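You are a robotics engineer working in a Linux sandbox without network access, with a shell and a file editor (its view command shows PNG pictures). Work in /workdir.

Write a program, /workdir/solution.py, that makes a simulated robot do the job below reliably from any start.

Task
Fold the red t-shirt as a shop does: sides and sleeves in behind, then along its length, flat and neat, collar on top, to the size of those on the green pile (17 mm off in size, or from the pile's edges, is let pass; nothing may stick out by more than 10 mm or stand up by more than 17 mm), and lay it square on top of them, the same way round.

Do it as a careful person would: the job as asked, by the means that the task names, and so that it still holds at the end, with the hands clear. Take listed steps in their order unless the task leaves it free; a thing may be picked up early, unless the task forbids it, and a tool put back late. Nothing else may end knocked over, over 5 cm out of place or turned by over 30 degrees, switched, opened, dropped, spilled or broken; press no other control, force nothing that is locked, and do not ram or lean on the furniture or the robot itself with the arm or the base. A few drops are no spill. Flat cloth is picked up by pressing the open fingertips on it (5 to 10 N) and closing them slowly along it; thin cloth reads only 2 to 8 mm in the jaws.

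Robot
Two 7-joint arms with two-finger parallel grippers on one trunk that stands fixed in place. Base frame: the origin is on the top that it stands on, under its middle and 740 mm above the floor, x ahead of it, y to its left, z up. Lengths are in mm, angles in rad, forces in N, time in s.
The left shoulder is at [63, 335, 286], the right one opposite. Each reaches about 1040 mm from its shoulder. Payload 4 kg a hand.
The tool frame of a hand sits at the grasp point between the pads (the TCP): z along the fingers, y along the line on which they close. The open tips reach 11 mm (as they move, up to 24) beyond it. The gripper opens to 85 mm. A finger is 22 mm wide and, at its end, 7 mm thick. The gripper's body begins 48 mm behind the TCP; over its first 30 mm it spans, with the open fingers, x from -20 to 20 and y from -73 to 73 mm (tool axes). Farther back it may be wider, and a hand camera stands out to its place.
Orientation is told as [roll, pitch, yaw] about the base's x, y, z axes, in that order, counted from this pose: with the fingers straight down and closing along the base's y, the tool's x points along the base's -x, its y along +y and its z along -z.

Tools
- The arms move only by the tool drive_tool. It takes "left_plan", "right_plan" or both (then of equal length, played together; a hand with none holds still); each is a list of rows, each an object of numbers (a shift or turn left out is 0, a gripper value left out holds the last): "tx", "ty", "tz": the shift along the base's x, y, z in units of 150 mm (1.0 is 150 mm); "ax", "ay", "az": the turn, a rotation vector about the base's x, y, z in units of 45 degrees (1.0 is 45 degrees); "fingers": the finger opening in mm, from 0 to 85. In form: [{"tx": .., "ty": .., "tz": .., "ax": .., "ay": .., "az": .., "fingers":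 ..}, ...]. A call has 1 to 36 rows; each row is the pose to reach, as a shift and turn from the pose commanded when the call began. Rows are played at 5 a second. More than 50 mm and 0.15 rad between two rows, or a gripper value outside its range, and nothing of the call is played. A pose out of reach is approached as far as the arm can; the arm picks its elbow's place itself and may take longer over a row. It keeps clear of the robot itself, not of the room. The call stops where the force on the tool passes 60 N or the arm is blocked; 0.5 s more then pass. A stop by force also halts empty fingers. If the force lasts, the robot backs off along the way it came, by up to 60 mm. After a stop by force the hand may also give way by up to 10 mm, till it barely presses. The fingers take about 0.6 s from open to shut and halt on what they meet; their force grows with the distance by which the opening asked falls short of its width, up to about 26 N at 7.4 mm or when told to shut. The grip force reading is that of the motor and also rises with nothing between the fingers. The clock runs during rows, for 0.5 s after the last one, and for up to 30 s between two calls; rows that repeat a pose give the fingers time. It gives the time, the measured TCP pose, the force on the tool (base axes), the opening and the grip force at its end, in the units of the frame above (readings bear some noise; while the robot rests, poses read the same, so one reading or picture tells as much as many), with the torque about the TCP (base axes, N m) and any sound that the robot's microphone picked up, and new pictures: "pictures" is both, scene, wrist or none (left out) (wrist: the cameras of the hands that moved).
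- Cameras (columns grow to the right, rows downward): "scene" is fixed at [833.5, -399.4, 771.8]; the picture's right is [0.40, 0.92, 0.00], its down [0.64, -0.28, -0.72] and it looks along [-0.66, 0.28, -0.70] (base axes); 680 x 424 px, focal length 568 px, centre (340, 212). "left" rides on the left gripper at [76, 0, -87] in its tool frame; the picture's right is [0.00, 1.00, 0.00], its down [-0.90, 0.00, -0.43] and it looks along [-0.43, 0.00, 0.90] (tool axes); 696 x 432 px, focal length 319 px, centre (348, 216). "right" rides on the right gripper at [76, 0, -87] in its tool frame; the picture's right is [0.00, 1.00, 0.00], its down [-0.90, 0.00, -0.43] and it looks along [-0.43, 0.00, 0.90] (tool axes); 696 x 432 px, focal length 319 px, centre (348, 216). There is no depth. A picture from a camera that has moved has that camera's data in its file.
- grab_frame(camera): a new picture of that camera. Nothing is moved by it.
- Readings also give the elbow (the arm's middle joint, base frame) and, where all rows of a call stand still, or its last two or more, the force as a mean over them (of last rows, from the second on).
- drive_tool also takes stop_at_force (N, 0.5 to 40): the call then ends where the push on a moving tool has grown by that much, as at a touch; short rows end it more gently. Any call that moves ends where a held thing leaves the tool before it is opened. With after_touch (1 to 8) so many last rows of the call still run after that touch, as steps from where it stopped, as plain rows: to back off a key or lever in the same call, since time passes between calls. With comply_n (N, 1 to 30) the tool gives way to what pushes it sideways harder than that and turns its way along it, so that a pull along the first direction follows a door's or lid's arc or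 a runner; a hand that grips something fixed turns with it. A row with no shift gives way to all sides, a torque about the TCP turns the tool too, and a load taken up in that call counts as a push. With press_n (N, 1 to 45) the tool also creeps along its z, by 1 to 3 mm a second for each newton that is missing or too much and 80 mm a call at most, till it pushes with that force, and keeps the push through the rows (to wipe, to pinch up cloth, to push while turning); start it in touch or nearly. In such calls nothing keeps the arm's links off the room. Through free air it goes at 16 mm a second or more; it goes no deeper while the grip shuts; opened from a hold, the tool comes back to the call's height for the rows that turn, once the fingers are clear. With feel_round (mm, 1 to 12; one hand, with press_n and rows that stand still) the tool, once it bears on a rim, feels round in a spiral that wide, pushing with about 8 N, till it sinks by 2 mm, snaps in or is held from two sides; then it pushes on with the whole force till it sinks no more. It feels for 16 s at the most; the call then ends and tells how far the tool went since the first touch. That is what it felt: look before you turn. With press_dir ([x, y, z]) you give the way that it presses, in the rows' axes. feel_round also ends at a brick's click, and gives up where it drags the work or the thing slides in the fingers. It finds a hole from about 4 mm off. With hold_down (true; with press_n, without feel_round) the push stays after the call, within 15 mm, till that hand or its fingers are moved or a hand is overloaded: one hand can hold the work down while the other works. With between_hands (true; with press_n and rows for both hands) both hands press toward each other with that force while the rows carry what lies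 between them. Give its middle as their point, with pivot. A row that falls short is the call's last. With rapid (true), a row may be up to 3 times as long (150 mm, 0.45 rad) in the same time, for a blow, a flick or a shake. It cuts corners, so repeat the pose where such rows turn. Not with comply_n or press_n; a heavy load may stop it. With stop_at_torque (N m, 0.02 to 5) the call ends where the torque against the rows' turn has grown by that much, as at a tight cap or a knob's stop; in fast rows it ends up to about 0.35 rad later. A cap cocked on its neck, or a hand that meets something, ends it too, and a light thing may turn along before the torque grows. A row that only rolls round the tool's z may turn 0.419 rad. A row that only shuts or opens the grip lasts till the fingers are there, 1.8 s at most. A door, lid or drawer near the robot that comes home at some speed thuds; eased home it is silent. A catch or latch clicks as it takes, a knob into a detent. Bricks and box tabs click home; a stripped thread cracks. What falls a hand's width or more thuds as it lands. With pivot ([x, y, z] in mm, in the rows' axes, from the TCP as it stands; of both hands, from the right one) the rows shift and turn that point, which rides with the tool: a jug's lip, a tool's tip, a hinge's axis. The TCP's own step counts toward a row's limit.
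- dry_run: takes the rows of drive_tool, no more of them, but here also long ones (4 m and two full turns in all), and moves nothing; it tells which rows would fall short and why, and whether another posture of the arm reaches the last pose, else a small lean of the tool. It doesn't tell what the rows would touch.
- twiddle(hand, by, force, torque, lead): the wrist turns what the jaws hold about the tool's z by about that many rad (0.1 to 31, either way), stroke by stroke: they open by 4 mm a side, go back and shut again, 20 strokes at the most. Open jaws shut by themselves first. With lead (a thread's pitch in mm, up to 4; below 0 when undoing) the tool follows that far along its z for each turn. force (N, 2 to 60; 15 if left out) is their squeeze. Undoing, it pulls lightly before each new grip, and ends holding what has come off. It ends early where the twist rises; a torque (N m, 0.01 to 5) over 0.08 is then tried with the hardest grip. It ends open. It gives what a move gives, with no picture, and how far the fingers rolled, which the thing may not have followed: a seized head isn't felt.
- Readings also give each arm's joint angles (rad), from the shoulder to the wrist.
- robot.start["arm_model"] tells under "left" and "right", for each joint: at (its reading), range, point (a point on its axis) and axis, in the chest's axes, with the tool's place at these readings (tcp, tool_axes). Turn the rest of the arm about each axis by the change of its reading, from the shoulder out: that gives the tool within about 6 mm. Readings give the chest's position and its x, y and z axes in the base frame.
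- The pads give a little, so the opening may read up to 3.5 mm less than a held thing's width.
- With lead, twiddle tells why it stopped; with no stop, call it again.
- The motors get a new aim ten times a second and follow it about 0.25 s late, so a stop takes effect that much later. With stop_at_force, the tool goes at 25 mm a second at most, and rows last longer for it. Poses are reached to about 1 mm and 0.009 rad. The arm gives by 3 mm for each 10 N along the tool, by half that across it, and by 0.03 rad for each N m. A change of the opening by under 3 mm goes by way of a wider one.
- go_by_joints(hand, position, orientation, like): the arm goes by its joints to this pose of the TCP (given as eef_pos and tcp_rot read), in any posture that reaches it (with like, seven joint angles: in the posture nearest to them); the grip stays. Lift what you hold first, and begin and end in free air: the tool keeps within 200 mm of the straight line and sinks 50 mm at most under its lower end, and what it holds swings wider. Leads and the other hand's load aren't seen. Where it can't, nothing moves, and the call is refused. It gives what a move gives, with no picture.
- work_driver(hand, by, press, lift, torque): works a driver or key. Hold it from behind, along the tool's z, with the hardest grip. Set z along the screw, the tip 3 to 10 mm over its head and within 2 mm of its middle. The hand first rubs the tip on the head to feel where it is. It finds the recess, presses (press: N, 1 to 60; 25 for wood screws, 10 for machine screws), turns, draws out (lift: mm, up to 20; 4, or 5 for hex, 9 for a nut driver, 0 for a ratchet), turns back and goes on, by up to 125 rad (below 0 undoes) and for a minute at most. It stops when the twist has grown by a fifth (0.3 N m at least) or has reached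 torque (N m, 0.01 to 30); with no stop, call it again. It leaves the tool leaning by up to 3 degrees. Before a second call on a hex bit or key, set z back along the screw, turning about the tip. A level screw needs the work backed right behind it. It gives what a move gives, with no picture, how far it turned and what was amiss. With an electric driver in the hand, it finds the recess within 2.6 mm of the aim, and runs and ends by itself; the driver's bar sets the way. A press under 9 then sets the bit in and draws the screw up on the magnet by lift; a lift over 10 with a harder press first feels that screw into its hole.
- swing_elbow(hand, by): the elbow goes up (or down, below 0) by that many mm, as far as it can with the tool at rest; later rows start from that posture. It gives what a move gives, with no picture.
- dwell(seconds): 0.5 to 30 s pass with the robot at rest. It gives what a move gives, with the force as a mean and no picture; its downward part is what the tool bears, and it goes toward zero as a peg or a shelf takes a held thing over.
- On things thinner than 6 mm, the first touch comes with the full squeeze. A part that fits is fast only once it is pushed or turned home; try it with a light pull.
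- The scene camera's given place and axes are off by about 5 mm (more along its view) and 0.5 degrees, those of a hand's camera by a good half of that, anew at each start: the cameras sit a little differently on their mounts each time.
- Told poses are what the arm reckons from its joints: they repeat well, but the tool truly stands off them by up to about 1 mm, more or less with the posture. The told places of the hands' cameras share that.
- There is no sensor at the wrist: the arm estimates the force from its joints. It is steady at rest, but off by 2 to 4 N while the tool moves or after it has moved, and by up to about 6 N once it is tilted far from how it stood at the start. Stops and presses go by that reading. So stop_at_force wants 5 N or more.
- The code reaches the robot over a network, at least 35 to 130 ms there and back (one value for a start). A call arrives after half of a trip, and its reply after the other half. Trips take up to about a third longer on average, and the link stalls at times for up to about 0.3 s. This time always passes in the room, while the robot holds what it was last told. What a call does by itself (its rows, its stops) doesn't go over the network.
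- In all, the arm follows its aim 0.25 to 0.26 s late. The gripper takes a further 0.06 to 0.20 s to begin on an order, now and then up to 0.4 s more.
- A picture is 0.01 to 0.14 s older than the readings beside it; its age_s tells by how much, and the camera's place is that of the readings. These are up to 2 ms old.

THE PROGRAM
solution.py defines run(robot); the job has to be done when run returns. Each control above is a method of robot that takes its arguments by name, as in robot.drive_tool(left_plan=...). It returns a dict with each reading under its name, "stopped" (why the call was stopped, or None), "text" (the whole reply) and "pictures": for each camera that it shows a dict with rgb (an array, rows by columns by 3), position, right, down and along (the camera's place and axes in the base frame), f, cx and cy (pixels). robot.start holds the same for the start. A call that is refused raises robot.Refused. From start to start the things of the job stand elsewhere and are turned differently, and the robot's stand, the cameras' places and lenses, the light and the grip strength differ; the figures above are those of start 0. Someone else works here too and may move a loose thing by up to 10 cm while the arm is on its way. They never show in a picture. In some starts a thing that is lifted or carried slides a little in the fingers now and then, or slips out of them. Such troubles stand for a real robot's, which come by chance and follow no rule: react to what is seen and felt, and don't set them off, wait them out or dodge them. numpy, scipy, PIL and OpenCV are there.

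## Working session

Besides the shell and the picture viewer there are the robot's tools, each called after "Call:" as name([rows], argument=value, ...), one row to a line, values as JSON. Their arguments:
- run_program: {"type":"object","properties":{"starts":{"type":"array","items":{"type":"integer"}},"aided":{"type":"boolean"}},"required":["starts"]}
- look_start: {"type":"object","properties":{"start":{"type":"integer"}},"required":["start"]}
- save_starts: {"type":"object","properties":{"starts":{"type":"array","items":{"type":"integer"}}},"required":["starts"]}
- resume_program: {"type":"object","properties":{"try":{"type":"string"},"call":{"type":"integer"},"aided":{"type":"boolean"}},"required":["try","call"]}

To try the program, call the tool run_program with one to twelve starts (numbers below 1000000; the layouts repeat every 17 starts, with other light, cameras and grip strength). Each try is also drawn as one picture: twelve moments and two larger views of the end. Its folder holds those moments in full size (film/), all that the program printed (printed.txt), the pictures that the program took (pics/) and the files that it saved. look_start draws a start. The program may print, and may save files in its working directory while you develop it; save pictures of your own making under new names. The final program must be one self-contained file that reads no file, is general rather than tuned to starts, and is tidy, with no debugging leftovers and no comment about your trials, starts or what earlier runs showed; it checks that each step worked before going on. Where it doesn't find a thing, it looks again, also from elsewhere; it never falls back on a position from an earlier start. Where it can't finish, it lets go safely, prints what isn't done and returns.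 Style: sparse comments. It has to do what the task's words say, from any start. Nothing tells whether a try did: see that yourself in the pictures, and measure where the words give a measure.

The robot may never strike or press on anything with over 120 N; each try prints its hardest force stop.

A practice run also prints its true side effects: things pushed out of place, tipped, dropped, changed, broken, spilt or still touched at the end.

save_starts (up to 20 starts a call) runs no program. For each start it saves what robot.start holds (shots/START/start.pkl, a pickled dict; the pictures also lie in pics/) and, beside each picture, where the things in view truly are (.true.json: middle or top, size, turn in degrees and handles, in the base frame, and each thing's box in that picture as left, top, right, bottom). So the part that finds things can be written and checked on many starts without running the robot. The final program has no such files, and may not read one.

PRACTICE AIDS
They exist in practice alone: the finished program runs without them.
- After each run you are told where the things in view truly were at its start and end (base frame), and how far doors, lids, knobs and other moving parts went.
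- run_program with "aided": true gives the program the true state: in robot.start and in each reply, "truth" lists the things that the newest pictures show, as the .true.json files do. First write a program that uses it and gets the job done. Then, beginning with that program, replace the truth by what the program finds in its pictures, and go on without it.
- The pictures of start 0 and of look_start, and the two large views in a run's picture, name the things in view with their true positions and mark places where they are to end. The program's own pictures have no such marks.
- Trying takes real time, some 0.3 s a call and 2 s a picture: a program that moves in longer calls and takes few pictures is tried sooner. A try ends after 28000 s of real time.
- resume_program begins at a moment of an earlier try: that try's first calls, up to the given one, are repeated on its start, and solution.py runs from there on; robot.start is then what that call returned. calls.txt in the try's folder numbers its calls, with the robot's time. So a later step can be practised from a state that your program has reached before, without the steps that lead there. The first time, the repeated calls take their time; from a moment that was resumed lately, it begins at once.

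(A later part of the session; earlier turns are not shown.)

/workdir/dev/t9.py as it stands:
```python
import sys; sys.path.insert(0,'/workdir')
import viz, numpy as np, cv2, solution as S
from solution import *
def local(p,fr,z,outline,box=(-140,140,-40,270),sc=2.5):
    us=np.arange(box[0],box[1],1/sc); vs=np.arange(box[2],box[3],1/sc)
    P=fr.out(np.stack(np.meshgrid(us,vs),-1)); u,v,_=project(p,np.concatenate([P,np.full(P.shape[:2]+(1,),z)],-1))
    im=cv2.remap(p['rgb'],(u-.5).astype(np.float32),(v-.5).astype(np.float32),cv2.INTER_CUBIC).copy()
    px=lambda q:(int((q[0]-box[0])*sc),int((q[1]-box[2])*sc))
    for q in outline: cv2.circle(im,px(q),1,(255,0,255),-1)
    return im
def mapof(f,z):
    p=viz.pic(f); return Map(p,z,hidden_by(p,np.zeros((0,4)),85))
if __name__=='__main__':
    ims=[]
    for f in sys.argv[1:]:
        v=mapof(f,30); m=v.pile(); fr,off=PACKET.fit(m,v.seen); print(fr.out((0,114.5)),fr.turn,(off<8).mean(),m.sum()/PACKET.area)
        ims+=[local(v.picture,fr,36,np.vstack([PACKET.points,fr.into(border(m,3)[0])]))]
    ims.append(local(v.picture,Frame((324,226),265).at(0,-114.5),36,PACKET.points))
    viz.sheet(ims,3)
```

```bash
cd /workdir/dev; cat p5_fold.py p6_job.py; echo ------; cat p9_scan.py; echo -----; cat wrap.py; cat steps.sh; cat t10.py
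```

```text
# ---------------------------------------------------------------- folding

CREASE = 88.0                           # from the shirt's middle line to a side fold
FOLD = 226.0                            # from the collar's tips to the fold across
STRIP = Frame((393, -452), 3)           # where the shirt lies once its sides are in


class Folder(Spreader):
    def over_pile(self, spot, plane):
        return self.look("left", spot, 385, (90, 105, 120, 135, 150, 165, 180), plane)

    def find_pile(self):
        """Finds the top shirt of the green pile, from straight above it."""
        near = self.pile and self.pile.out((0, PACKET_LENGTH / 2))
        places = [(310, 200), (300, 60), (230, 280), (330, -200)]
        for _ in range(8):
            if near is None and not places:
                break
            spot = places.pop(0) if near is None else near
            view = self.over_pile(spot, PILE_TOP - 12)
            mask, near = view.pile(), None
            if mask.sum() > 0.15 * PACKET.area:
                frame, off = PACKET.fit(mask, view.seen & ~grown(view.shirt(), 4))
                near = frame.out((0, PACKET_LENGTH / 2))
                print("pile", near, frame.turn, (off < 8).mean(), mask.sum() / PACKET.area)
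                if norm(near - spot) < 30 and (off < 8).mean() > 0.7:
                    self.pile = frame
                    return
        raise Trouble("the green pile is not in sight")

    def pins(self, shirt, frame, u):
        """Where the right hand takes the shoulder and the left hand the hem on the line u."""
        top, bottom = shirt.across(frame, 0, u)
        return {"right": frame.out((u, top + 16)), "left": frame.out((u, bottom - 15))}

    def fold_far_side(self, shirt, frame):
        """Hangs the shirt from its far fold line and lays it out again, that side and its sleeve underneath."""
        pins = self.pins(shirt, frame, CREASE)
        middle, span = (pins["left"] + pins["right"]) / 2, norm(pins["left"] - pins["right"]) + 6
        turn = nearest(frame.turn, STRIP.turn)
        end, out = STRIP.out((CREASE - 16, 31 + span / 2)), STRIP.axes[0]
        stations = [(middle - 10 * out, 60, turn, 0), (middle - 70 * out, 240, turn, 0)]
        stations += [(end - back * out, z, STRIP.turn + more, lean) for back, z, more, lean in
                     ((255, 365, 5, 0), (255, 335, 5, 0), (235, 245, 4, 5), (163, 160, 3, 10), (80, 75, 1, 15), (25, 24, 0, 20), (0, 13, 0, 20))]
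        paths = self.approach({h: [self.grip(h, pins[h], 0, yaw, 40) +
                                   [self.reachable(h, pose(c - SIDE[h] * span / 2 * unit(a + 90), z, yaw + a - turn, -lean * out)) for c, z, a, lean in stations]
                                   for yaw in yaws_for(turn)] for h in HANDS})
        self.take(paths, shirt.mask)
        self.carry(paths, 3, 6, rest=4)
        self.carry(paths, 6, step=35)
        self.release(HANDS, 30)

    def along_fold(self, shirt):
        """The frame that has the far fold on u = CREASE and the collar's tips on v = 0, if the shirt lies well along it."""
        frame, vs = STRIP, np.arange(60, LENGTH - 45, 15)
        for _ in range(3):
            frame = frame.at(0, frame.into(shirt.border)[:, 1].min())
            edge = np.array([shirt.across(frame, 1, v)[1] for v in vs])
            slope, u = np.polyfit(vs, edge, 1)
            frame = frame.at(u - CREASE, 0, -np.degrees(np.arctan(slope)))
        neck, off = shirt.fit(NECK + 1e-3, frame)
        bent, aside, length = np.abs(edge - u - slope * vs).max(), frame.into(neck.origin)[0], frame.into(shirt.border)[:, 1].max()
        hem = [shirt.across(frame, 0, u)[1] for u in (-70, -35, 0, 35, 70)]
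        print("edge", frame.origin, "%.1f bent %.1f aside %.1f length %.0f neck %.2f" % (frame.turn, bent, aside, length, share(off, NECK, 8)), np.array(hem))
        if not shirt.face_up or bent > 8 or abs(aside) > 18 or abs(length - LENGTH - 2) > 16 or np.ptp(hem) > 24:
            raise Trouble("the side fold is not straight")
        return frame

    def fold_near_side(self, shirt):
        """Raises the near fold line until its side and sleeve hang free, and lays it back over them."""
        frame = self.along_fold(shirt)
        sides = np.array([shirt.across(frame, 1, v)[0] for v in range(220, 410, 30)])
        print("sides", sides)
        if np.abs(sides + BODY).max() > 28:
            raise Trouble("the near side does not lie flat")
        pins, out = self.pins(shirt, frame, -CREASE), -frame.axes[0]
        stations = ((35, 55, 0), (80, 125, 0), (160, 172, 0), (155, 150, 0), (100, 108, 8), (55, 55, 16), (28, 22, 22), (17, 14, 22))
        paths = self.approach({h: [self.grip(h, pins[h], 0, yaw, 40, shift=-19 * out) +
                                   [self.reachable(h, pose(pins[h] - back * out - SIDE[h] * 3 * frame.axes[1], z, yaw, -lean * out)) for back, z, lean in stations]
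                                   for yaw in yaws_for(frame.turn)] for h in HANDS})
        self.take(paths, shirt.mask)
        self.carry(paths, 3, 6, step=35, rest=4)
        self.carry(paths, 6, step=25)
        self.release(HANDS, 30)

    def hanging(self, fold, side, ahead):
        """Paths that hang the strip from its fold line and lay it on the pile, collar first.

        The hands pinch near the middle, where the folded-in sides hang in balance, and so they lean apart;
        over the pile both also lean by `side` away from the wall and by `ahead` toward the collar.
        """
        half, apart = self.var.get("u", 50), self.var.get("apart", 14.5)
        goal = Frame(self.pile.out((0, PACKET_LENGTH - 23)), nearest(self.pile.turn, fold.turn))
        over, way, high = goal.out((0, -213)), goal.axes[1], PILE_TOP + 255
        stations = [(fold.origin, z, fold.turn, 0, 0) for z in (60, 170, high)]
        stations += [(fold.origin + (t ** 2, t) * (over - fold.origin), high, fold.turn + t * (goal.turn - fold.turn), t * ahead, t)
                     for t in (0.2, 0.4, 0.6, 0.8, 1)]
        stations += [(goal.out((0, -back)), PILE_TOP + z, goal.turn, lean, 1) for back, z, lean in
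                     ((213, 220, ahead), (175, 183, ahead), (115, 118, ahead), (50, 50, 20), (15, 26, 20), (0, 20, 20))]
        return {h: [self.grip(h, fold.out((s * half, 0)), 3, yaw, 44, -s * apart * fold.axes[0]) +
                    [self.reachable(h, pose(c + s * half * unit(a), z, yaw + a - fold.turn, -lean * way - (s * apart + k * side) * unit(a)))
                     for c, z, a, lean, k in stations] for yaw in yaws_for(fold.turn + 90)] for h, s in SIDE.items()}

    def fold_and_stack(self, shirt):
        frame = self.along_fold(shirt)
        spans = np.array([shirt.across(frame, 1, v) for v in range(55, 416, 30)])
        print("widths", np.diff(spans).T)
        if np.abs(np.diff(spans) - 2 * CREASE - 4).max() > 14:
            raise Trouble("the strip is not as wide as it should be")
        self.find_pile()
        fold = frame.at(spans[:9].mean(), FOLD)
        paths = self.approach(self.best_of((self.hanging(fold, side, ahead) for side in (0, 8, 16, 24, 32) for ahead in (20, 28)), 5))
        self.take(paths, shirt.mask & ~shirt.view.white(), together=True)
        self.carry(paths, 3, 9, step=40)
        self.carry(paths, 9, 11, step=30, rest=6, pictures="wrist")
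        self.carry(paths, 11, step=25)
        self.release(HANDS, 34)

    def check_packet(self):
        """Measures the folded shirt against the pile under it."""
        view = self.over_pile(self.pile.out((0, PACKET_LENGTH / 2)), PILE_TOP + 15)
        mask = with_print(view.shirt())
        if mask.sum() < 0.5 * PACKET.area:
            raise Trouble("the shirt does not lie on the pile")
        frame, off = PACKET.fit(mask, view.seen, near=self.pile)
        local = self.pile.into(border(mask, 2)[0])
        edges = np.r_[local.min(0), local.max(0)] - (-PACKET_WIDTH / 2, 0, PACKET_WIDTH / 2, PACKET_LENGTH)
        own = frame.into(border(mask, 2)[0])
        size = np.ptp(own, axis=0)
        print("packet edges", edges, "size", size, "turn %.1f" % (frame.turn - self.pile.turn), "worst %.1f" % np.nanmax(off), "green", view.green().sum())


# ---------------------------------------------------------------- the job

class Job(Folder):
    def __init__(self, robot):
        super().__init__(robot)
        self.steps = []

    def spread(self, shirt):
        """Begins to fold a shirt that lies flat, face up; else spreads it by the best part of it that shows."""
        if shirt.area > 0.32:
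            whole, off = shirt.fit(1.0)
            top, top_off = shirt.fit(0.1 + TOP + NECK)
            hem, hem_off = shirt.fit(0.1 + HEM)
            body, shoulders, bottom = share(off, ~SLEEVES, 10), share(top_off, TOP, 12), share(hem_off, HEM, 12)
            shoulders *= abs(nearest(top.turn - whole.turn, 0)) < 20
            bottom *= abs(nearest(hem.turn - whole.turn, 0)) < 10
            print("area %.2f body %.2f neck %.2f top %.2f hem %.2f up %d" % (shirt.area, body, share(top_off, NECK, 7), shoulders, bottom, shirt.face_up), whole.origin, whole.turn % 360)
            in_place = shirt.face_up and abs(nearest(whole.turn - FLAT.turn, 0)) < 35
            if in_place and body > 0.88 and shoulders > 0.93 and bottom > 0.87:
                return "far side", self.fold_far_side, shirt.fit(~SLEEVES + 0.01, whole)[0]
            last = self.steps[-1:]
            if bottom > 0.9 and (last == ["shoulders"] or shoulders < 0.93 and last != ["hem"]):
                return "hem", self.by_hem, hem
            if self.steps[-2:] != ["shoulders"] * 2 and (shoulders > 0.92 or shoulders > 0.7 and body > 0.55):
                return "shoulders", self.by_shoulders, top
        return "ends", self.by_far_ends, self.steps.count("ends")

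    def step(self):
        """Looks, and does what comes next; True once the job is done."""
        last = self.steps[-1] if self.steps else None
        if self.pile is None:
            self.find_pile()
        if last == "stack":
            self.steps.append("check")
            self.check_packet()
            return True
        if last in ("far side", "near side"):
            shirt = Shirt(self.look("right", (324, -225), 510, plane=7))
            name, action, *args = ("near side", self.fold_near_side) if last == "far side" else ("stack", self.fold_and_stack)
        else:
            shirt = self.survey()
            name, action, *args = self.spread(shirt)
        print("== do", name)
        self.steps.append(name)
        action(shirt, *args)
        return False

    def work(self):
        for _ in range(self.var.get("n", 14)):
            try:
                if self.step():
                    return True
            except Trouble as trouble:
                print("== trouble", trouble)
                self.steps.append("trouble")
                self.let_go()
        return False


def run(robot):
    job = Job(robot)
    job.var = robot.var
    job.steps = list(job.var.get("steps", []))
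    done = job.work()
    print("== end", done, job.steps)
------


def scan(job, centre, z=300, hand="left", tag="scan"):
    job.look(hand, centre, z + 60, (90, 105, 120, 135, 150, 165, 180))
    base = job.pose[hand].copy()
    print("==", tag)
    for d in ((55, 0), (0, -60), (-40, -20), (20, 40)):
        p = job.reachable(hand, changed(base, xy=base[:2] + d, z=base[2] - 60))
        job.move({hand: p}, {hand: p}, pictures="wrist")
    job.move({hand: base})


def pat(job, spots, z):
    for uv in spots:
        spot = job.pile.out(uv)
        paths = job.approach({"left": [[job.reachable("left", pose(spot, h, yaw, width=22)) for h in (CLEAR, z)] for yaw in yaws_for(job.pile.turn)]})
        p = paths["left"]
        job.move({"left": p[0]}, {"left": changed(p[1], z=z + 25)}, {"left": p[1], "step": 8}, {"left": p[1], "rows": 4})
        job.move({"left": changed(p[1], z=z + 25), "step": 12}, {"left": p[0]}, pictures="wrist")


def run(robot):
    job = Job(robot)
    job.var = robot.var
    job.steps = list(job.var.get("steps", []))
    done = job.work()
    print("== end", done, job.steps)
    if done:
        scan(job, job.pile.out((0, 114)))
        if job.var.get("pat"):
            pat(job, job.var["pat"], job.var.get("patz", 48))
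            scan(job, job.pile.out((0, 114)))


def crease(job, frame, vs, u=79, z=1, width=25):
    opts = {h: [[job.reachable(h, pose(frame.out((s * u, v)), zz, yaw, -s * 8 * frame.axes[0], width)) for v, zz in [(vs[0], CLEAR)] + [(v, z) for v in vs]]
                for yaw in yaws_for(frame.turn + 90)] for h, s in SIDE.items()}
    paths = job.approach(opts)
    marks = [{h: p[0] for h, p in paths.items()}]
    for k in range(1, len(vs) + 1):
        marks += [{h: changed(p[k], z=zz) for h, p in paths.items()} for zz in (36, 36, 10, z, z, 36)]
    job.move(*marks[:-1])
    job.move(marks[-1], {h: changed(p[-1], z=CLEAR) for h, p in paths.items()})


def run(robot):
    job = Job(robot)
    var = job.var = robot.var
    job.steps = list(job.var.get("steps", []))
    if var.get("crease"):
        shirt = Shirt(job.look("right", (324, -225), 510, plane=7))
        frame = job.along_fold(shirt)
        print("pile", frame.out((0, 114.5)), frame.turn)
        scan(job, frame.out((0, 114)), 260, "right")
        crease(job, frame, var["crease"], z=var.get("cz", 1))
        scan(job, frame.out((0, 114)), 260, "right")
    done = job.work()
    print("== end", done, job.steps)
    if done:
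        scan(job, job.pile.out((0, 114)))
        if job.var.get("pat"):
            pat(job, job.var["pat"], job.var.get("patz", 48))
            scan(job, job.pile.out((0, 114)))
-----
import os, sys, time, json, pickle, traceback
import numpy as np
np.set_printoptions(precision=1, suppress=True, linewidth=200)
class Logged:
    def __init__(self, robot, var):
        self._r, self.var, self.start, self.Refused = robot, var, robot.start, robot.Refused
        self.last = robot.start; self.t0 = time.time(); self.n = 0; self.truth = {}; self.note(robot.start)
    def note(self, r):
        for th in r.get("truth") or []:
            self.truth[th["name"]] = th
    def shirt(self):
        return self.truth["red t-shirt"]
    def __getattr__(self, name):
        f = getattr(self._r, name)
        def call(**kw):
            r = f(**kw); self.n += 1; self.note(r)
            if name != "dry_run":
                J = lambda x: {h: x[h + "_joint angles"] for h in ("left", "right")}
                if "runs" in os.getcwd():
                    with open("joints.jsonl", "a") as o: o.write(json.dumps(dict(n=self.n, name=name, kw=kw, q0=J(self.last), q1=J(r), stopped=r.get("stopped")), default=float) + "\n")
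                self.last = r
            if name == "dry_run": print("#%d dry" % self.n, r["text"]); return r
            hands = [h for h in ("left", "right") if h + "_plan" in kw or kw.get("hand") == h]
            s = "#%d %s t%.1f r%.0f" % (self.n, name[:5], r.get("time", 0), time.time() - self.t0)
            for h in hands:
                s += " | %s %s F%s w%.1f/%.0f" % (h[0], np.round(r[h + "_eef_pos"]).astype(int).tolist(), np.round(r[h + "_force"]).astype(int).tolist(), r[h + "_width"], r[h + "_finger_force"])
            if r.get("pictures"): s += " pics:" + ",".join(r["pictures"])
            if r.get("stopped"): s += " STOPPED " + r["stopped"]
            for line in r.get("text", "").split("\n"):
                if "leant" in line or "out of reach" in line or ("sound" in line) or "heard" in line or "would" in line or "left the" in line: s += " !! " + line
            print(s)
            th = [t for t in r.get("truth") or [] if t["name"] == "red t-shirt"]
            if th and str(th) != getattr(self, "_last", None) and any(r[h + "_width"] < 20 or r[h + "_eef_pos"][2] < 170 for h in hands):
                self._last = str(th); t = th[0]
                print("      T", np.array(t.get("own_corners", []), int).tolist(), "neck", t.get("neck"), "top", t.get("top_z"), "open", t.get("lies_open"), {k: v for k, v in t.items() if k not in ("own_corners", "neck", "top_z", "lies_open", "name", "corners", "centre")})
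            sys.stdout.flush()
            return r
        return call
def wrapped(run, robot, variants):
    import re
    m = re.search(r"start(\d+)", os.getcwd())
    s = int(m.group(1)) if m else getattr(robot, "s", 0)
    m = re.search(r"runs/(\d+)_", os.getcwd())
    if m and "r%d" % int(m.group(1)) in variants: s = "r%d" % int(m.group(1))
    out = sys.stdout
    if "runs" in os.getcwd(): sys.stdout = open("log.txt", "w")
    try:
        run(Logged(robot, dict(variants.get('all', {}), **variants.get(s, {}))))
    except Exception:
        traceback.print_exc(file=sys.stdout); print(traceback.format_exc()[-300:], file=out)
    finally:
        sys.stdout.flush(); sys.stdout = out
#!/bin/bash
for d in $(ls -d /workdir/runs/$1_* | sort -V); do echo "--- $(basename $d)"; grep -E "^(== |area|edge|widths|sides|packet|Trace|.*Error|.*STOPPED|.*!!)" $d/log.txt | cut -c1-${2:-170} | sed 's/== do /> /' | uniq -c | sed 's/^ *1 //' ; done
import sys,glob,pickle; sys.path.insert(0,'/workdir')
import viz, numpy as np, cv2, solution as S
from solution import *
from t9 import mapof
fs=[f for d in sys.argv[1:] for f in sorted(glob.glob(d+'/pics/*right.png')) if viz.load(f)['position'][2]>600 and viz.load(f)['along'][2]<-.97]
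ims=[]
for k,f in enumerate(fs):
    sh=Shirt(mapof(f,4))
    im,px=viz.top(f,z=4,box=(20,560,-520,80),scale=.45,grid=0)
    im[:14]=0
    if sh.area>.3:
        whole,off=sh.fit(1.0); top,toff=sh.fit(0.1+TOP+NECK); hem,hoff=sh.fit(0.1+HEM)
        for fr,part,col in ((top,TOP,(0,255,255)),(hem,HEM,(0,0,255))):
            for q in fr.out(SHIRT.points[part]): cv2.circle(im,px(q),1,col,-1)
        print(k,f[11:19]+f[-14:-10],"a%.2f all %.2f body %.2f neck %.2f top %.2f hem %.2f/%.2f dT %.0f dH %.0f up %d"%(sh.area,share(off,U>-1,10),share(off,~SLEEVES,10),share(toff,NECK,7),share(toff,TOP,12),share(hoff,HEM,12),share(hoff,V>430,10),nearest(top.turn-whole.turn,0),nearest(hem.turn-whole.turn,0),sh.face_up))
    cv2.putText(im,"%d %s"%(k,f[11:19]),(2,11),0,.4,(255,255,0),1); ims.append(im)
viz.sheet(ims,8)
```

```bash
cd /workdir/dev; ./steps.sh 022 130 | grep -v "^widths\|^sides" | head -230
```

```text
--- 022_start0
> ends
area 0.73 body 0.43 neck 0.96 top 1.00 hem 0.00 up 0 [ 444.2 -337.3] 51.90514666073525
> shoulders
area 0.94 body 0.99 neck 1.00 top 1.00 hem 1.00 up 0 [ 365.6 -461.3] 12.304550445341603
> hem
area 0.90 body 0.64 neck 1.00 top 1.00 hem 1.00 up 1 [243.8 -49. ] 196.1868843112045
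> shoulders
area 0.91 body 0.82 neck 1.00 top 1.00 hem 1.00 up 1 [ 364.8 -460.8] 11.98874656147594
> hem
area 0.89 body 0.62 neck 1.00 top 1.00 hem 1.00 up 0 [273.  -47.8] 190.70127242688133
> shoulders
area 0.94 body 0.94 neck 0.48 top 0.95 hem 0.93 up 1 [ 365.2 -460.2] 12.195362584343961
> far side
> near side
edge [ 390.1 -455.5] 3.3 bent 4.5 aside 3.1 length 437 neck 0.72 [430.6 431.  430.9 435.2 436.6]
> stack
edge [ 398.4 -456.3] 3.8 bent 1.6 aside -3.2 length 437 neck 0.88 [436.2 436.8 432.9 433.  433.7]
packet edges [-24.  -13.7  13.1  -6.6] size [226.9 242. ] turn 4.0 worst 41.7 green 0
== end True ['ends', 'shoulders', 'hem', 'shoulders', 'hem', 'shoulders', 'far side', 'near side', 'stack', 'check']
--- 022_start1
> ends
area 0.70 body 0.72 neck 0.80 top 0.00 hem 1.00 up 1 [  53.4 -196.7] 265.6212617192695
> hem
area 0.96 body 1.00 neck 1.00 top 1.00 hem 1.00 up 1 [248.2 -20.8] 194.37100617823918
> shoulders
area 0.94 body 0.98 neck 1.00 top 1.00 hem 1.00 up 1 [ 366.9 -462.2] 11.816161285482353
> far side
> near side
edge [ 388.3 -459.7] 3.5 bent 6.1 aside -2.4 length 440 neck 1.00 [437.4 436.9 435.7 437.3 437.9]
> stack
edge [ 393.8 -457.8] 2.9 bent 3.8 aside -8.2 length 436 neck 1.00 [432.1 433.1 433.2 435.5 436. ]
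== trouble the strip is not as wide as it should be
area 0.51 body 0.50 neck 1.00 top 0.65 hem 0.57 up 1 [ 487.5 -450.2] 6.992234980226332
> ends
area 0.58 body 0.62 neck 0.72 top 0.00 hem 0.75 up 0 [145.1 -28.1] 199.26729414751975
> ends
#82 drive t347.6 r1313 | r [326, -120, 445] F[-1, -1, 0] w0.0/4 STOPPED stopped in row 15 (right hand): the held thing left the to
== trouble a move fell short: stopped in row 15 (right hand): the held thing left the tool; the commanded pose is now the measured
      2 > ends
== trouble the shirt is no longer where it was seen
> ends
area 0.37 body 0.48 neck 1.00 top 0.00 hem 0.70 up 0 [102.   21.3] 191.20406311932524
> ends
area 0.50 body 0.38 neck 0.72 top 0.00 hem 0.00 up 0 [177.3  15. ] 179.40830985220495
> ends
== trouble out of reach
area 0.50 body 0.38 neck 0.72 top 0.00 hem 0.00 up 0 [177.3  15. ] 179.40132672482474
> ends
== end False ['ends', 'hem', 'shoulders', 'far side', 'near side', 'stack', 'trouble', 'ends', 'ends', 'trouble', 'ends', 'ends', 
--- 022_start2
> ends
area 0.63 body 0.30 neck 0.72 top 0.98 hem 0.00 up 0 [ 458.7 -347.2] 53.13874449318057
> shoulders
== trouble too little cloth in the left hand
area 0.64 body 0.33 neck 0.84 top 1.00 hem 0.00 up 0 [ 456.  -351.2] 50.48878589696297
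> shoulders
== trouble out of reach
area 0.64 body 0.34 neck 0.84 top 1.00 hem 0.00 up 0 [ 456.6 -350.6] 50.647094639720024
> shoulders
== trouble out of reach
area 0.64 body 0.33 neck 0.84 top 1.00 hem 0.00 up 0 [ 456.2 -351. ] 50.51977333776868
> shoulders
== trouble out of reach
area 0.64 body 0.34 neck 0.84 top 1.00 hem 0.00 up 0 [ 456.3 -351. ] 50.52649928602949
> shoulders
== trouble out of reach
area 0.64 body 0.33 neck 0.84 top 1.00 hem 0.00 up 0 [ 456.2 -351. ] 50.5268020377044
> shoulders
== trouble out of reach
area 0.64 body 0.34 neck 0.84 top 1.00 hem 0.00 up 0 [ 454.8 -351.3] 50.28665387193731
> shoulders
== trouble out of reach
area 0.64 body 0.34 neck 0.84 top 1.00 hem 0.00 up 0 [ 456.6 -351.1] 50.582382516149366
> shoulders
== trouble out of reach
area 0.64 body 0.34 neck 0.84 top 1.00 hem 0.00 up 0 [ 454.3 -351.8] 50.15371998075287
> shoulders
== trouble out of reach
area 0.64 body 0.34 neck 0.84 top 1.00 hem 0.00 up 0 [ 456.4 -351.1] 50.549958374067174
> shoulders
== trouble out of reach
area 0.64 body 0.34 neck 0.84 top 1.00 hem 0.00 up 0 [ 456.3 -351.2] 50.52249119086782
> shoulders
== trouble out of reach
area 0.64 body 0.34 neck 0.84 top 1.00 hem 0.00 up 0 [ 456.6 -351.2] 50.58382290544344
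> shoulders
== trouble out of reach
area 0.64 body 0.34 neck 0.84 top 1.00 hem 0.00 up 0 [ 456.6 -351. ] 50.57762879819922
> shoulders
== trouble out of reach
== end False ['ends', 'shoulders', 'trouble', 'shoulders', 'trouble', 'shoulders', 'trouble', 'shoulders', 'trouble', 'shoulders',
--- 022_start3
> ends
area 0.66 body 0.65 neck 0.64 top 0.00 hem 0.90 up 1 [  49.5 -185.3] 263.55174477481927
> ends
== trouble too little cloth in the right hand
area 0.66 body 0.64 neck 0.72 top 0.00 hem 0.90 up 1 [  49.5 -185.3] 263.5675365736079
> ends
area 0.62 body 0.40 neck 1.00 top 1.00 hem 0.00 up 0 [ 438.6 -346.6] 52.620340447839546
> shoulders
area 0.93 body 1.00 neck 1.00 top 1.00 hem 1.00 up 0 [ 365.7 -457.1] 11.107177372081793
> hem
area 0.91 body 0.64 neck 1.00 top 1.00 hem 1.00 up 1 [249.3 -71.1] 195.8741484714389
> shoulders
area 0.96 body 1.00 neck 1.00 top 1.00 hem 1.00 up 1 [ 361.5 -462.6] 10.767548867648813
> far side
> near side
edge [ 388.1 -459.3] 3.4 bent 3.5 aside 6.1 length 437 neck 1.00 [433.6 432.9 432.6 436.8 436.2]
> stack
edge [ 393.5 -454.6] 4.6 bent 2.5 aside 2.6 length 435 neck 1.00 [434.  434.  432.9 434.8 433.9]
packet edges [-9.6 -9.8  6.9 -5.5] size [205.  232.2] turn -1.2 worst 13.7 green 0
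== end True ['ends', 'ends', 'trouble', 'ends', 'shoulders', 'hem', 'shoulders', 'far side', 'near side', 'stack', 'check']
--- 022_start4
> ends
area 0.52 body 0.43 neck 0.88 top 0.00 hem 0.74 up 0 [ 104.3 -425.8] 332.6792832884627
> ends
area 0.62 body 0.53 neck 1.00 top 1.00 hem 0.00 up 0 [416.6 -54.6] 130.73695107470604
> shoulders
area 0.94 body 0.96 neck 1.00 top 1.00 hem 1.00 up 0 [ 356.9 -462.9] 12.234965039100716
> hem
area 0.91 body 0.67 neck 1.00 top 1.00 hem 1.00 up 1 [260.8 -52.9] 193.6339919823531
> shoulders
area 0.94 body 0.98 neck 1.00 top 1.00 hem 1.00 up 1 [ 371.3 -458.5] 13.576092972227725
> far side
> near side
edge [ 390.5 -458.6] 3.3 bent 2.6 aside -8.3 length 434 neck 1.00 [433.8 432.8 431.7 433.3 433.6]
> stack
edge [ 396.6 -454. ] 3.8 bent 0.7 aside -10.8 length 433 neck 1.00 [433.2 433.4 429.3 431.6 431.7]
packet edges [-15.7  -8.1  11.    1.1] size [216.1 243.7] turn 2.8 worst 29.6 green 0
== end True ['ends', 'ends', 'shoulders', 'hem', 'shoulders', 'far side', 'near side', 'stack', 'check']
--- 022_start5
> ends
area 0.38 body 0.36 neck 0.96 top 1.00 hem 0.00 up 0 [ 333.4 -199.5] 89.93574200834104
> shoulders
area 0.58 body 0.43 neck 0.76 top 0.00 hem 0.00 up 0 [ 521.5 -274.1] 93.57885446964332
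> ends
area 0.50 body 0.52 neck 0.68 top 0.00 hem 0.77 up 0 [ 51.1 -33.8] 220.5104068015378
> ends
area 0.56 body 0.40 neck 0.80 top 0.95 hem 0.00 up 0 [387.  -47.8] 133.46614067669023
> shoulders
area 0.90 body 0.76 neck 1.00 top 1.00 hem 1.00 up 0 [ 369.5 -459.4] 14.473672448155417
> hem
area 0.87 body 0.64 neck 1.00 top 1.00 hem 1.00 up 1 [258.9 -61.3] 193.55123188035674
> shoulders
area 0.89 body 0.70 neck 0.84 top 0.80 hem 1.00 up 1 [ 377.9 -473.1] 11.35898671930586
> hem
area 0.86 body 0.65 neck 1.00 top 1.00 hem 1.00 up 0 [277.2 -65.1] 190.7464228024841
> shoulders
area 0.91 body 0.99 neck 1.00 top 1.00 hem 1.00 up 1 [ 373.1 -465.4] 12.121227846040115
> far side
> near side
edge [ 393.4 -459.5] 4.1 bent 3.0 aside -3.3 length 438 neck 1.00 [437.  435.4 434.8 437.8 436.2]
> stack
edge [ 395.6 -462.6] 4.0 bent 1.0 aside -1.9 length 446 neck 1.00 [442.9 446.4 444.  444.  444.1]
packet edges [-20.4   0.7  -3.1  -2.3] size [206.7 226.9] turn 0.5 worst 19.8 green 0
== end True ['ends', 'shoulders', 'ends', 'ends', 'shoulders', 'hem', 'shoulders', 'hem', 'shoulders', 'far side', 'near side', 's
--- 022_start6
> ends
area 0.74 body 0.77 neck 0.80 top 0.00 hem 1.00 up 1 [  71.9 -237. ] 266.89223286477164
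> hem
area 0.97 body 1.00 neck 1.00 top 1.00 hem 1.00 up 1 [240.8 -20.2] 195.4468374867294
> shoulders
area 0.98 body 1.00 neck 1.00 top 1.00 hem 1.00 up 1 [ 359.8 -458.5] 11.778283376026845
> far side
> near side
edge [ 394.7 -455.9] 3.2 bent 2.1 aside -2.2 length 445 neck 1.00 [438.8 438.5 439.2 441.1 443.7]
> stack
edge [ 398.7 -451.8] 3.1 bent 1.7 aside -6.1 length 442 neck 1.00 [441.8 440.6 437.1 438.8 440.4]
packet edges [-16.9  -1.2   9.4   0.1] size [216.1 233.1] turn 1.4 worst 24.2 green 0
== end True ['ends', 'hem', 'shoulders', 'far side', 'near side', 'stack', 'check']
--- 022_start7
> ends
area 0.49 body 0.41 neck 0.56 top 0.00 hem 0.68 up 0 [ 112.6 -429.4] 335.3082545555953
> ends
area 0.59 body 0.45 neck 1.00 top 1.00 hem 0.00 up 0 [395.9 -52.3] 130.69986762453647
> shoulders
area 0.91 body 0.63 neck 0.96 top 0.87 hem 1.00 up 0 [ 348.7 -467.1] 10.08149956595945
> hem
area 0.88 body 0.64 neck 1.00 top 1.00 hem 1.00 up 1 [279.5 -62.9] 191.58380229585939
> shoulders
area 0.95 body 0.95 neck 1.00 top 1.00 hem 1.00 up 1 [ 370.3 -458.2] 10.529404853777919
> far side
> near side
edge [ 393.1 -457.8] 3.8 bent 4.5 aside 4.2 length 439 neck 1.00 [428.9 429.7 430.2 439.  434.4]
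> stack
edge [ 399.6 -457.5] 4.2 bent 2.6 aside 0.6 length 439 neck 1.00 [432.3 435.3 433.3 437.7 435.5]
packet edges [-9.1 -1.   6.1 -3.3] size [204.7 228.7] turn 1.0 worst 17.9 green 0
== end True ['ends', 'ends', 'shoulders', 'hem', 'shoulders', 'far side', 'near side', 'stack', 'check']
--- 022_start8
> ends
area 0.63 body 0.30 neck 0.72 top 0.95 hem 0.00 up 0 [ 458.4 -343.3] 52.43781801134326
> shoulders
area 0.87 body 0.58 neck 0.80 top 0.95 hem 0.00 up 0 [ 265.7 -447.8] 351.3408690362094
> shoulders
== trouble out of reach
area 0.87 body 0.58 neck 0.80 top 0.95 hem 0.00 up 0 [ 265.6 -447.6] 351.3286987141064
> shoulders
== trouble out of reach
area 0.87 body 0.59 neck 0.80 top 0.95 hem 0.00 up 0 [ 265.5 -447.4] 351.11650788497815
> shoulders
== trouble out of reach
area 0.87 body 0.58 neck 0.80 top 0.95 hem 0.00 up 0 [ 265.7 -447.7] 351.33740607035566
> shoulders
== trouble out of reach
area 0.87 body 0.58 neck 0.80 top 0.95 hem 0.00 up 0 [ 265.7 -447.7] 351.3612815466906
> shoulders
== trouble out of reach
area 0.87 body 0.58 neck 0.80 top 0.95 hem 0.00 up 0 [ 265.7 -447.7] 351.3340264660739
> shoulders
== trouble out of reach
area 0.87 body 0.59 neck 0.80 top 0.95 hem 0.00 up 0 [ 265.4 -447.5] 351.1434888720405
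> shoulders
== trouble out of reach
area 0.87 body 0.58 neck 0.80 top 0.95 hem 0.00 up 0 [ 265.6 -447.5] 351.2414643082218
> shoulders
== trouble out of reach
area 0.87 body 0.58 neck 0.80 top 0.95 hem 0.00 up 0 [ 265.5 -447.2] 351.12924136842787
> shoulders
== trouble out of reach
area 0.87 body 0.58 neck 0.80 top 0.95 hem 0.00 up 0 [ 265.7 -447.6] 351.34197203108357
> shoulders
== trouble out of reach
area 0.87 body 0.58 neck 0.80 top 0.95 hem 0.00 up 0 [ 265.7 -447.6] 351.34124102234586
> shoulders
== trouble out of reach
area 0.87 body 0.58 neck 0.80 top 0.95 hem 0.00 up 0 [ 265.8 -447.7] 351.34467557212065
> shoulders
== trouble out of reach
== end False ['ends', 'shoulders', 'shoulders', 'trouble', 'shoulders', 'trouble', 'shoulders', 'trouble', 'shoulders', 'trouble',
```

```bash
cd /workdir/dev; python3 t10.py /workdir/runs/022_start{0,1,2,3,4,5} > /tmp/t10a.txt; cp /tmp/m.png /tmp/ma.png;  python3 t10.py /workdir/runs/022_start{6,7,8,9,10,11} > /tmp/t10b.txt; cp /tmp/m.png /tmp/mb.png; python3 -c "
from PIL import Image
print(Image.open('/tmp/ma.png').size, Image.open('/tmp/mb.png').size)"
```

```text
(2160, 1701) (2160, 1944)
```

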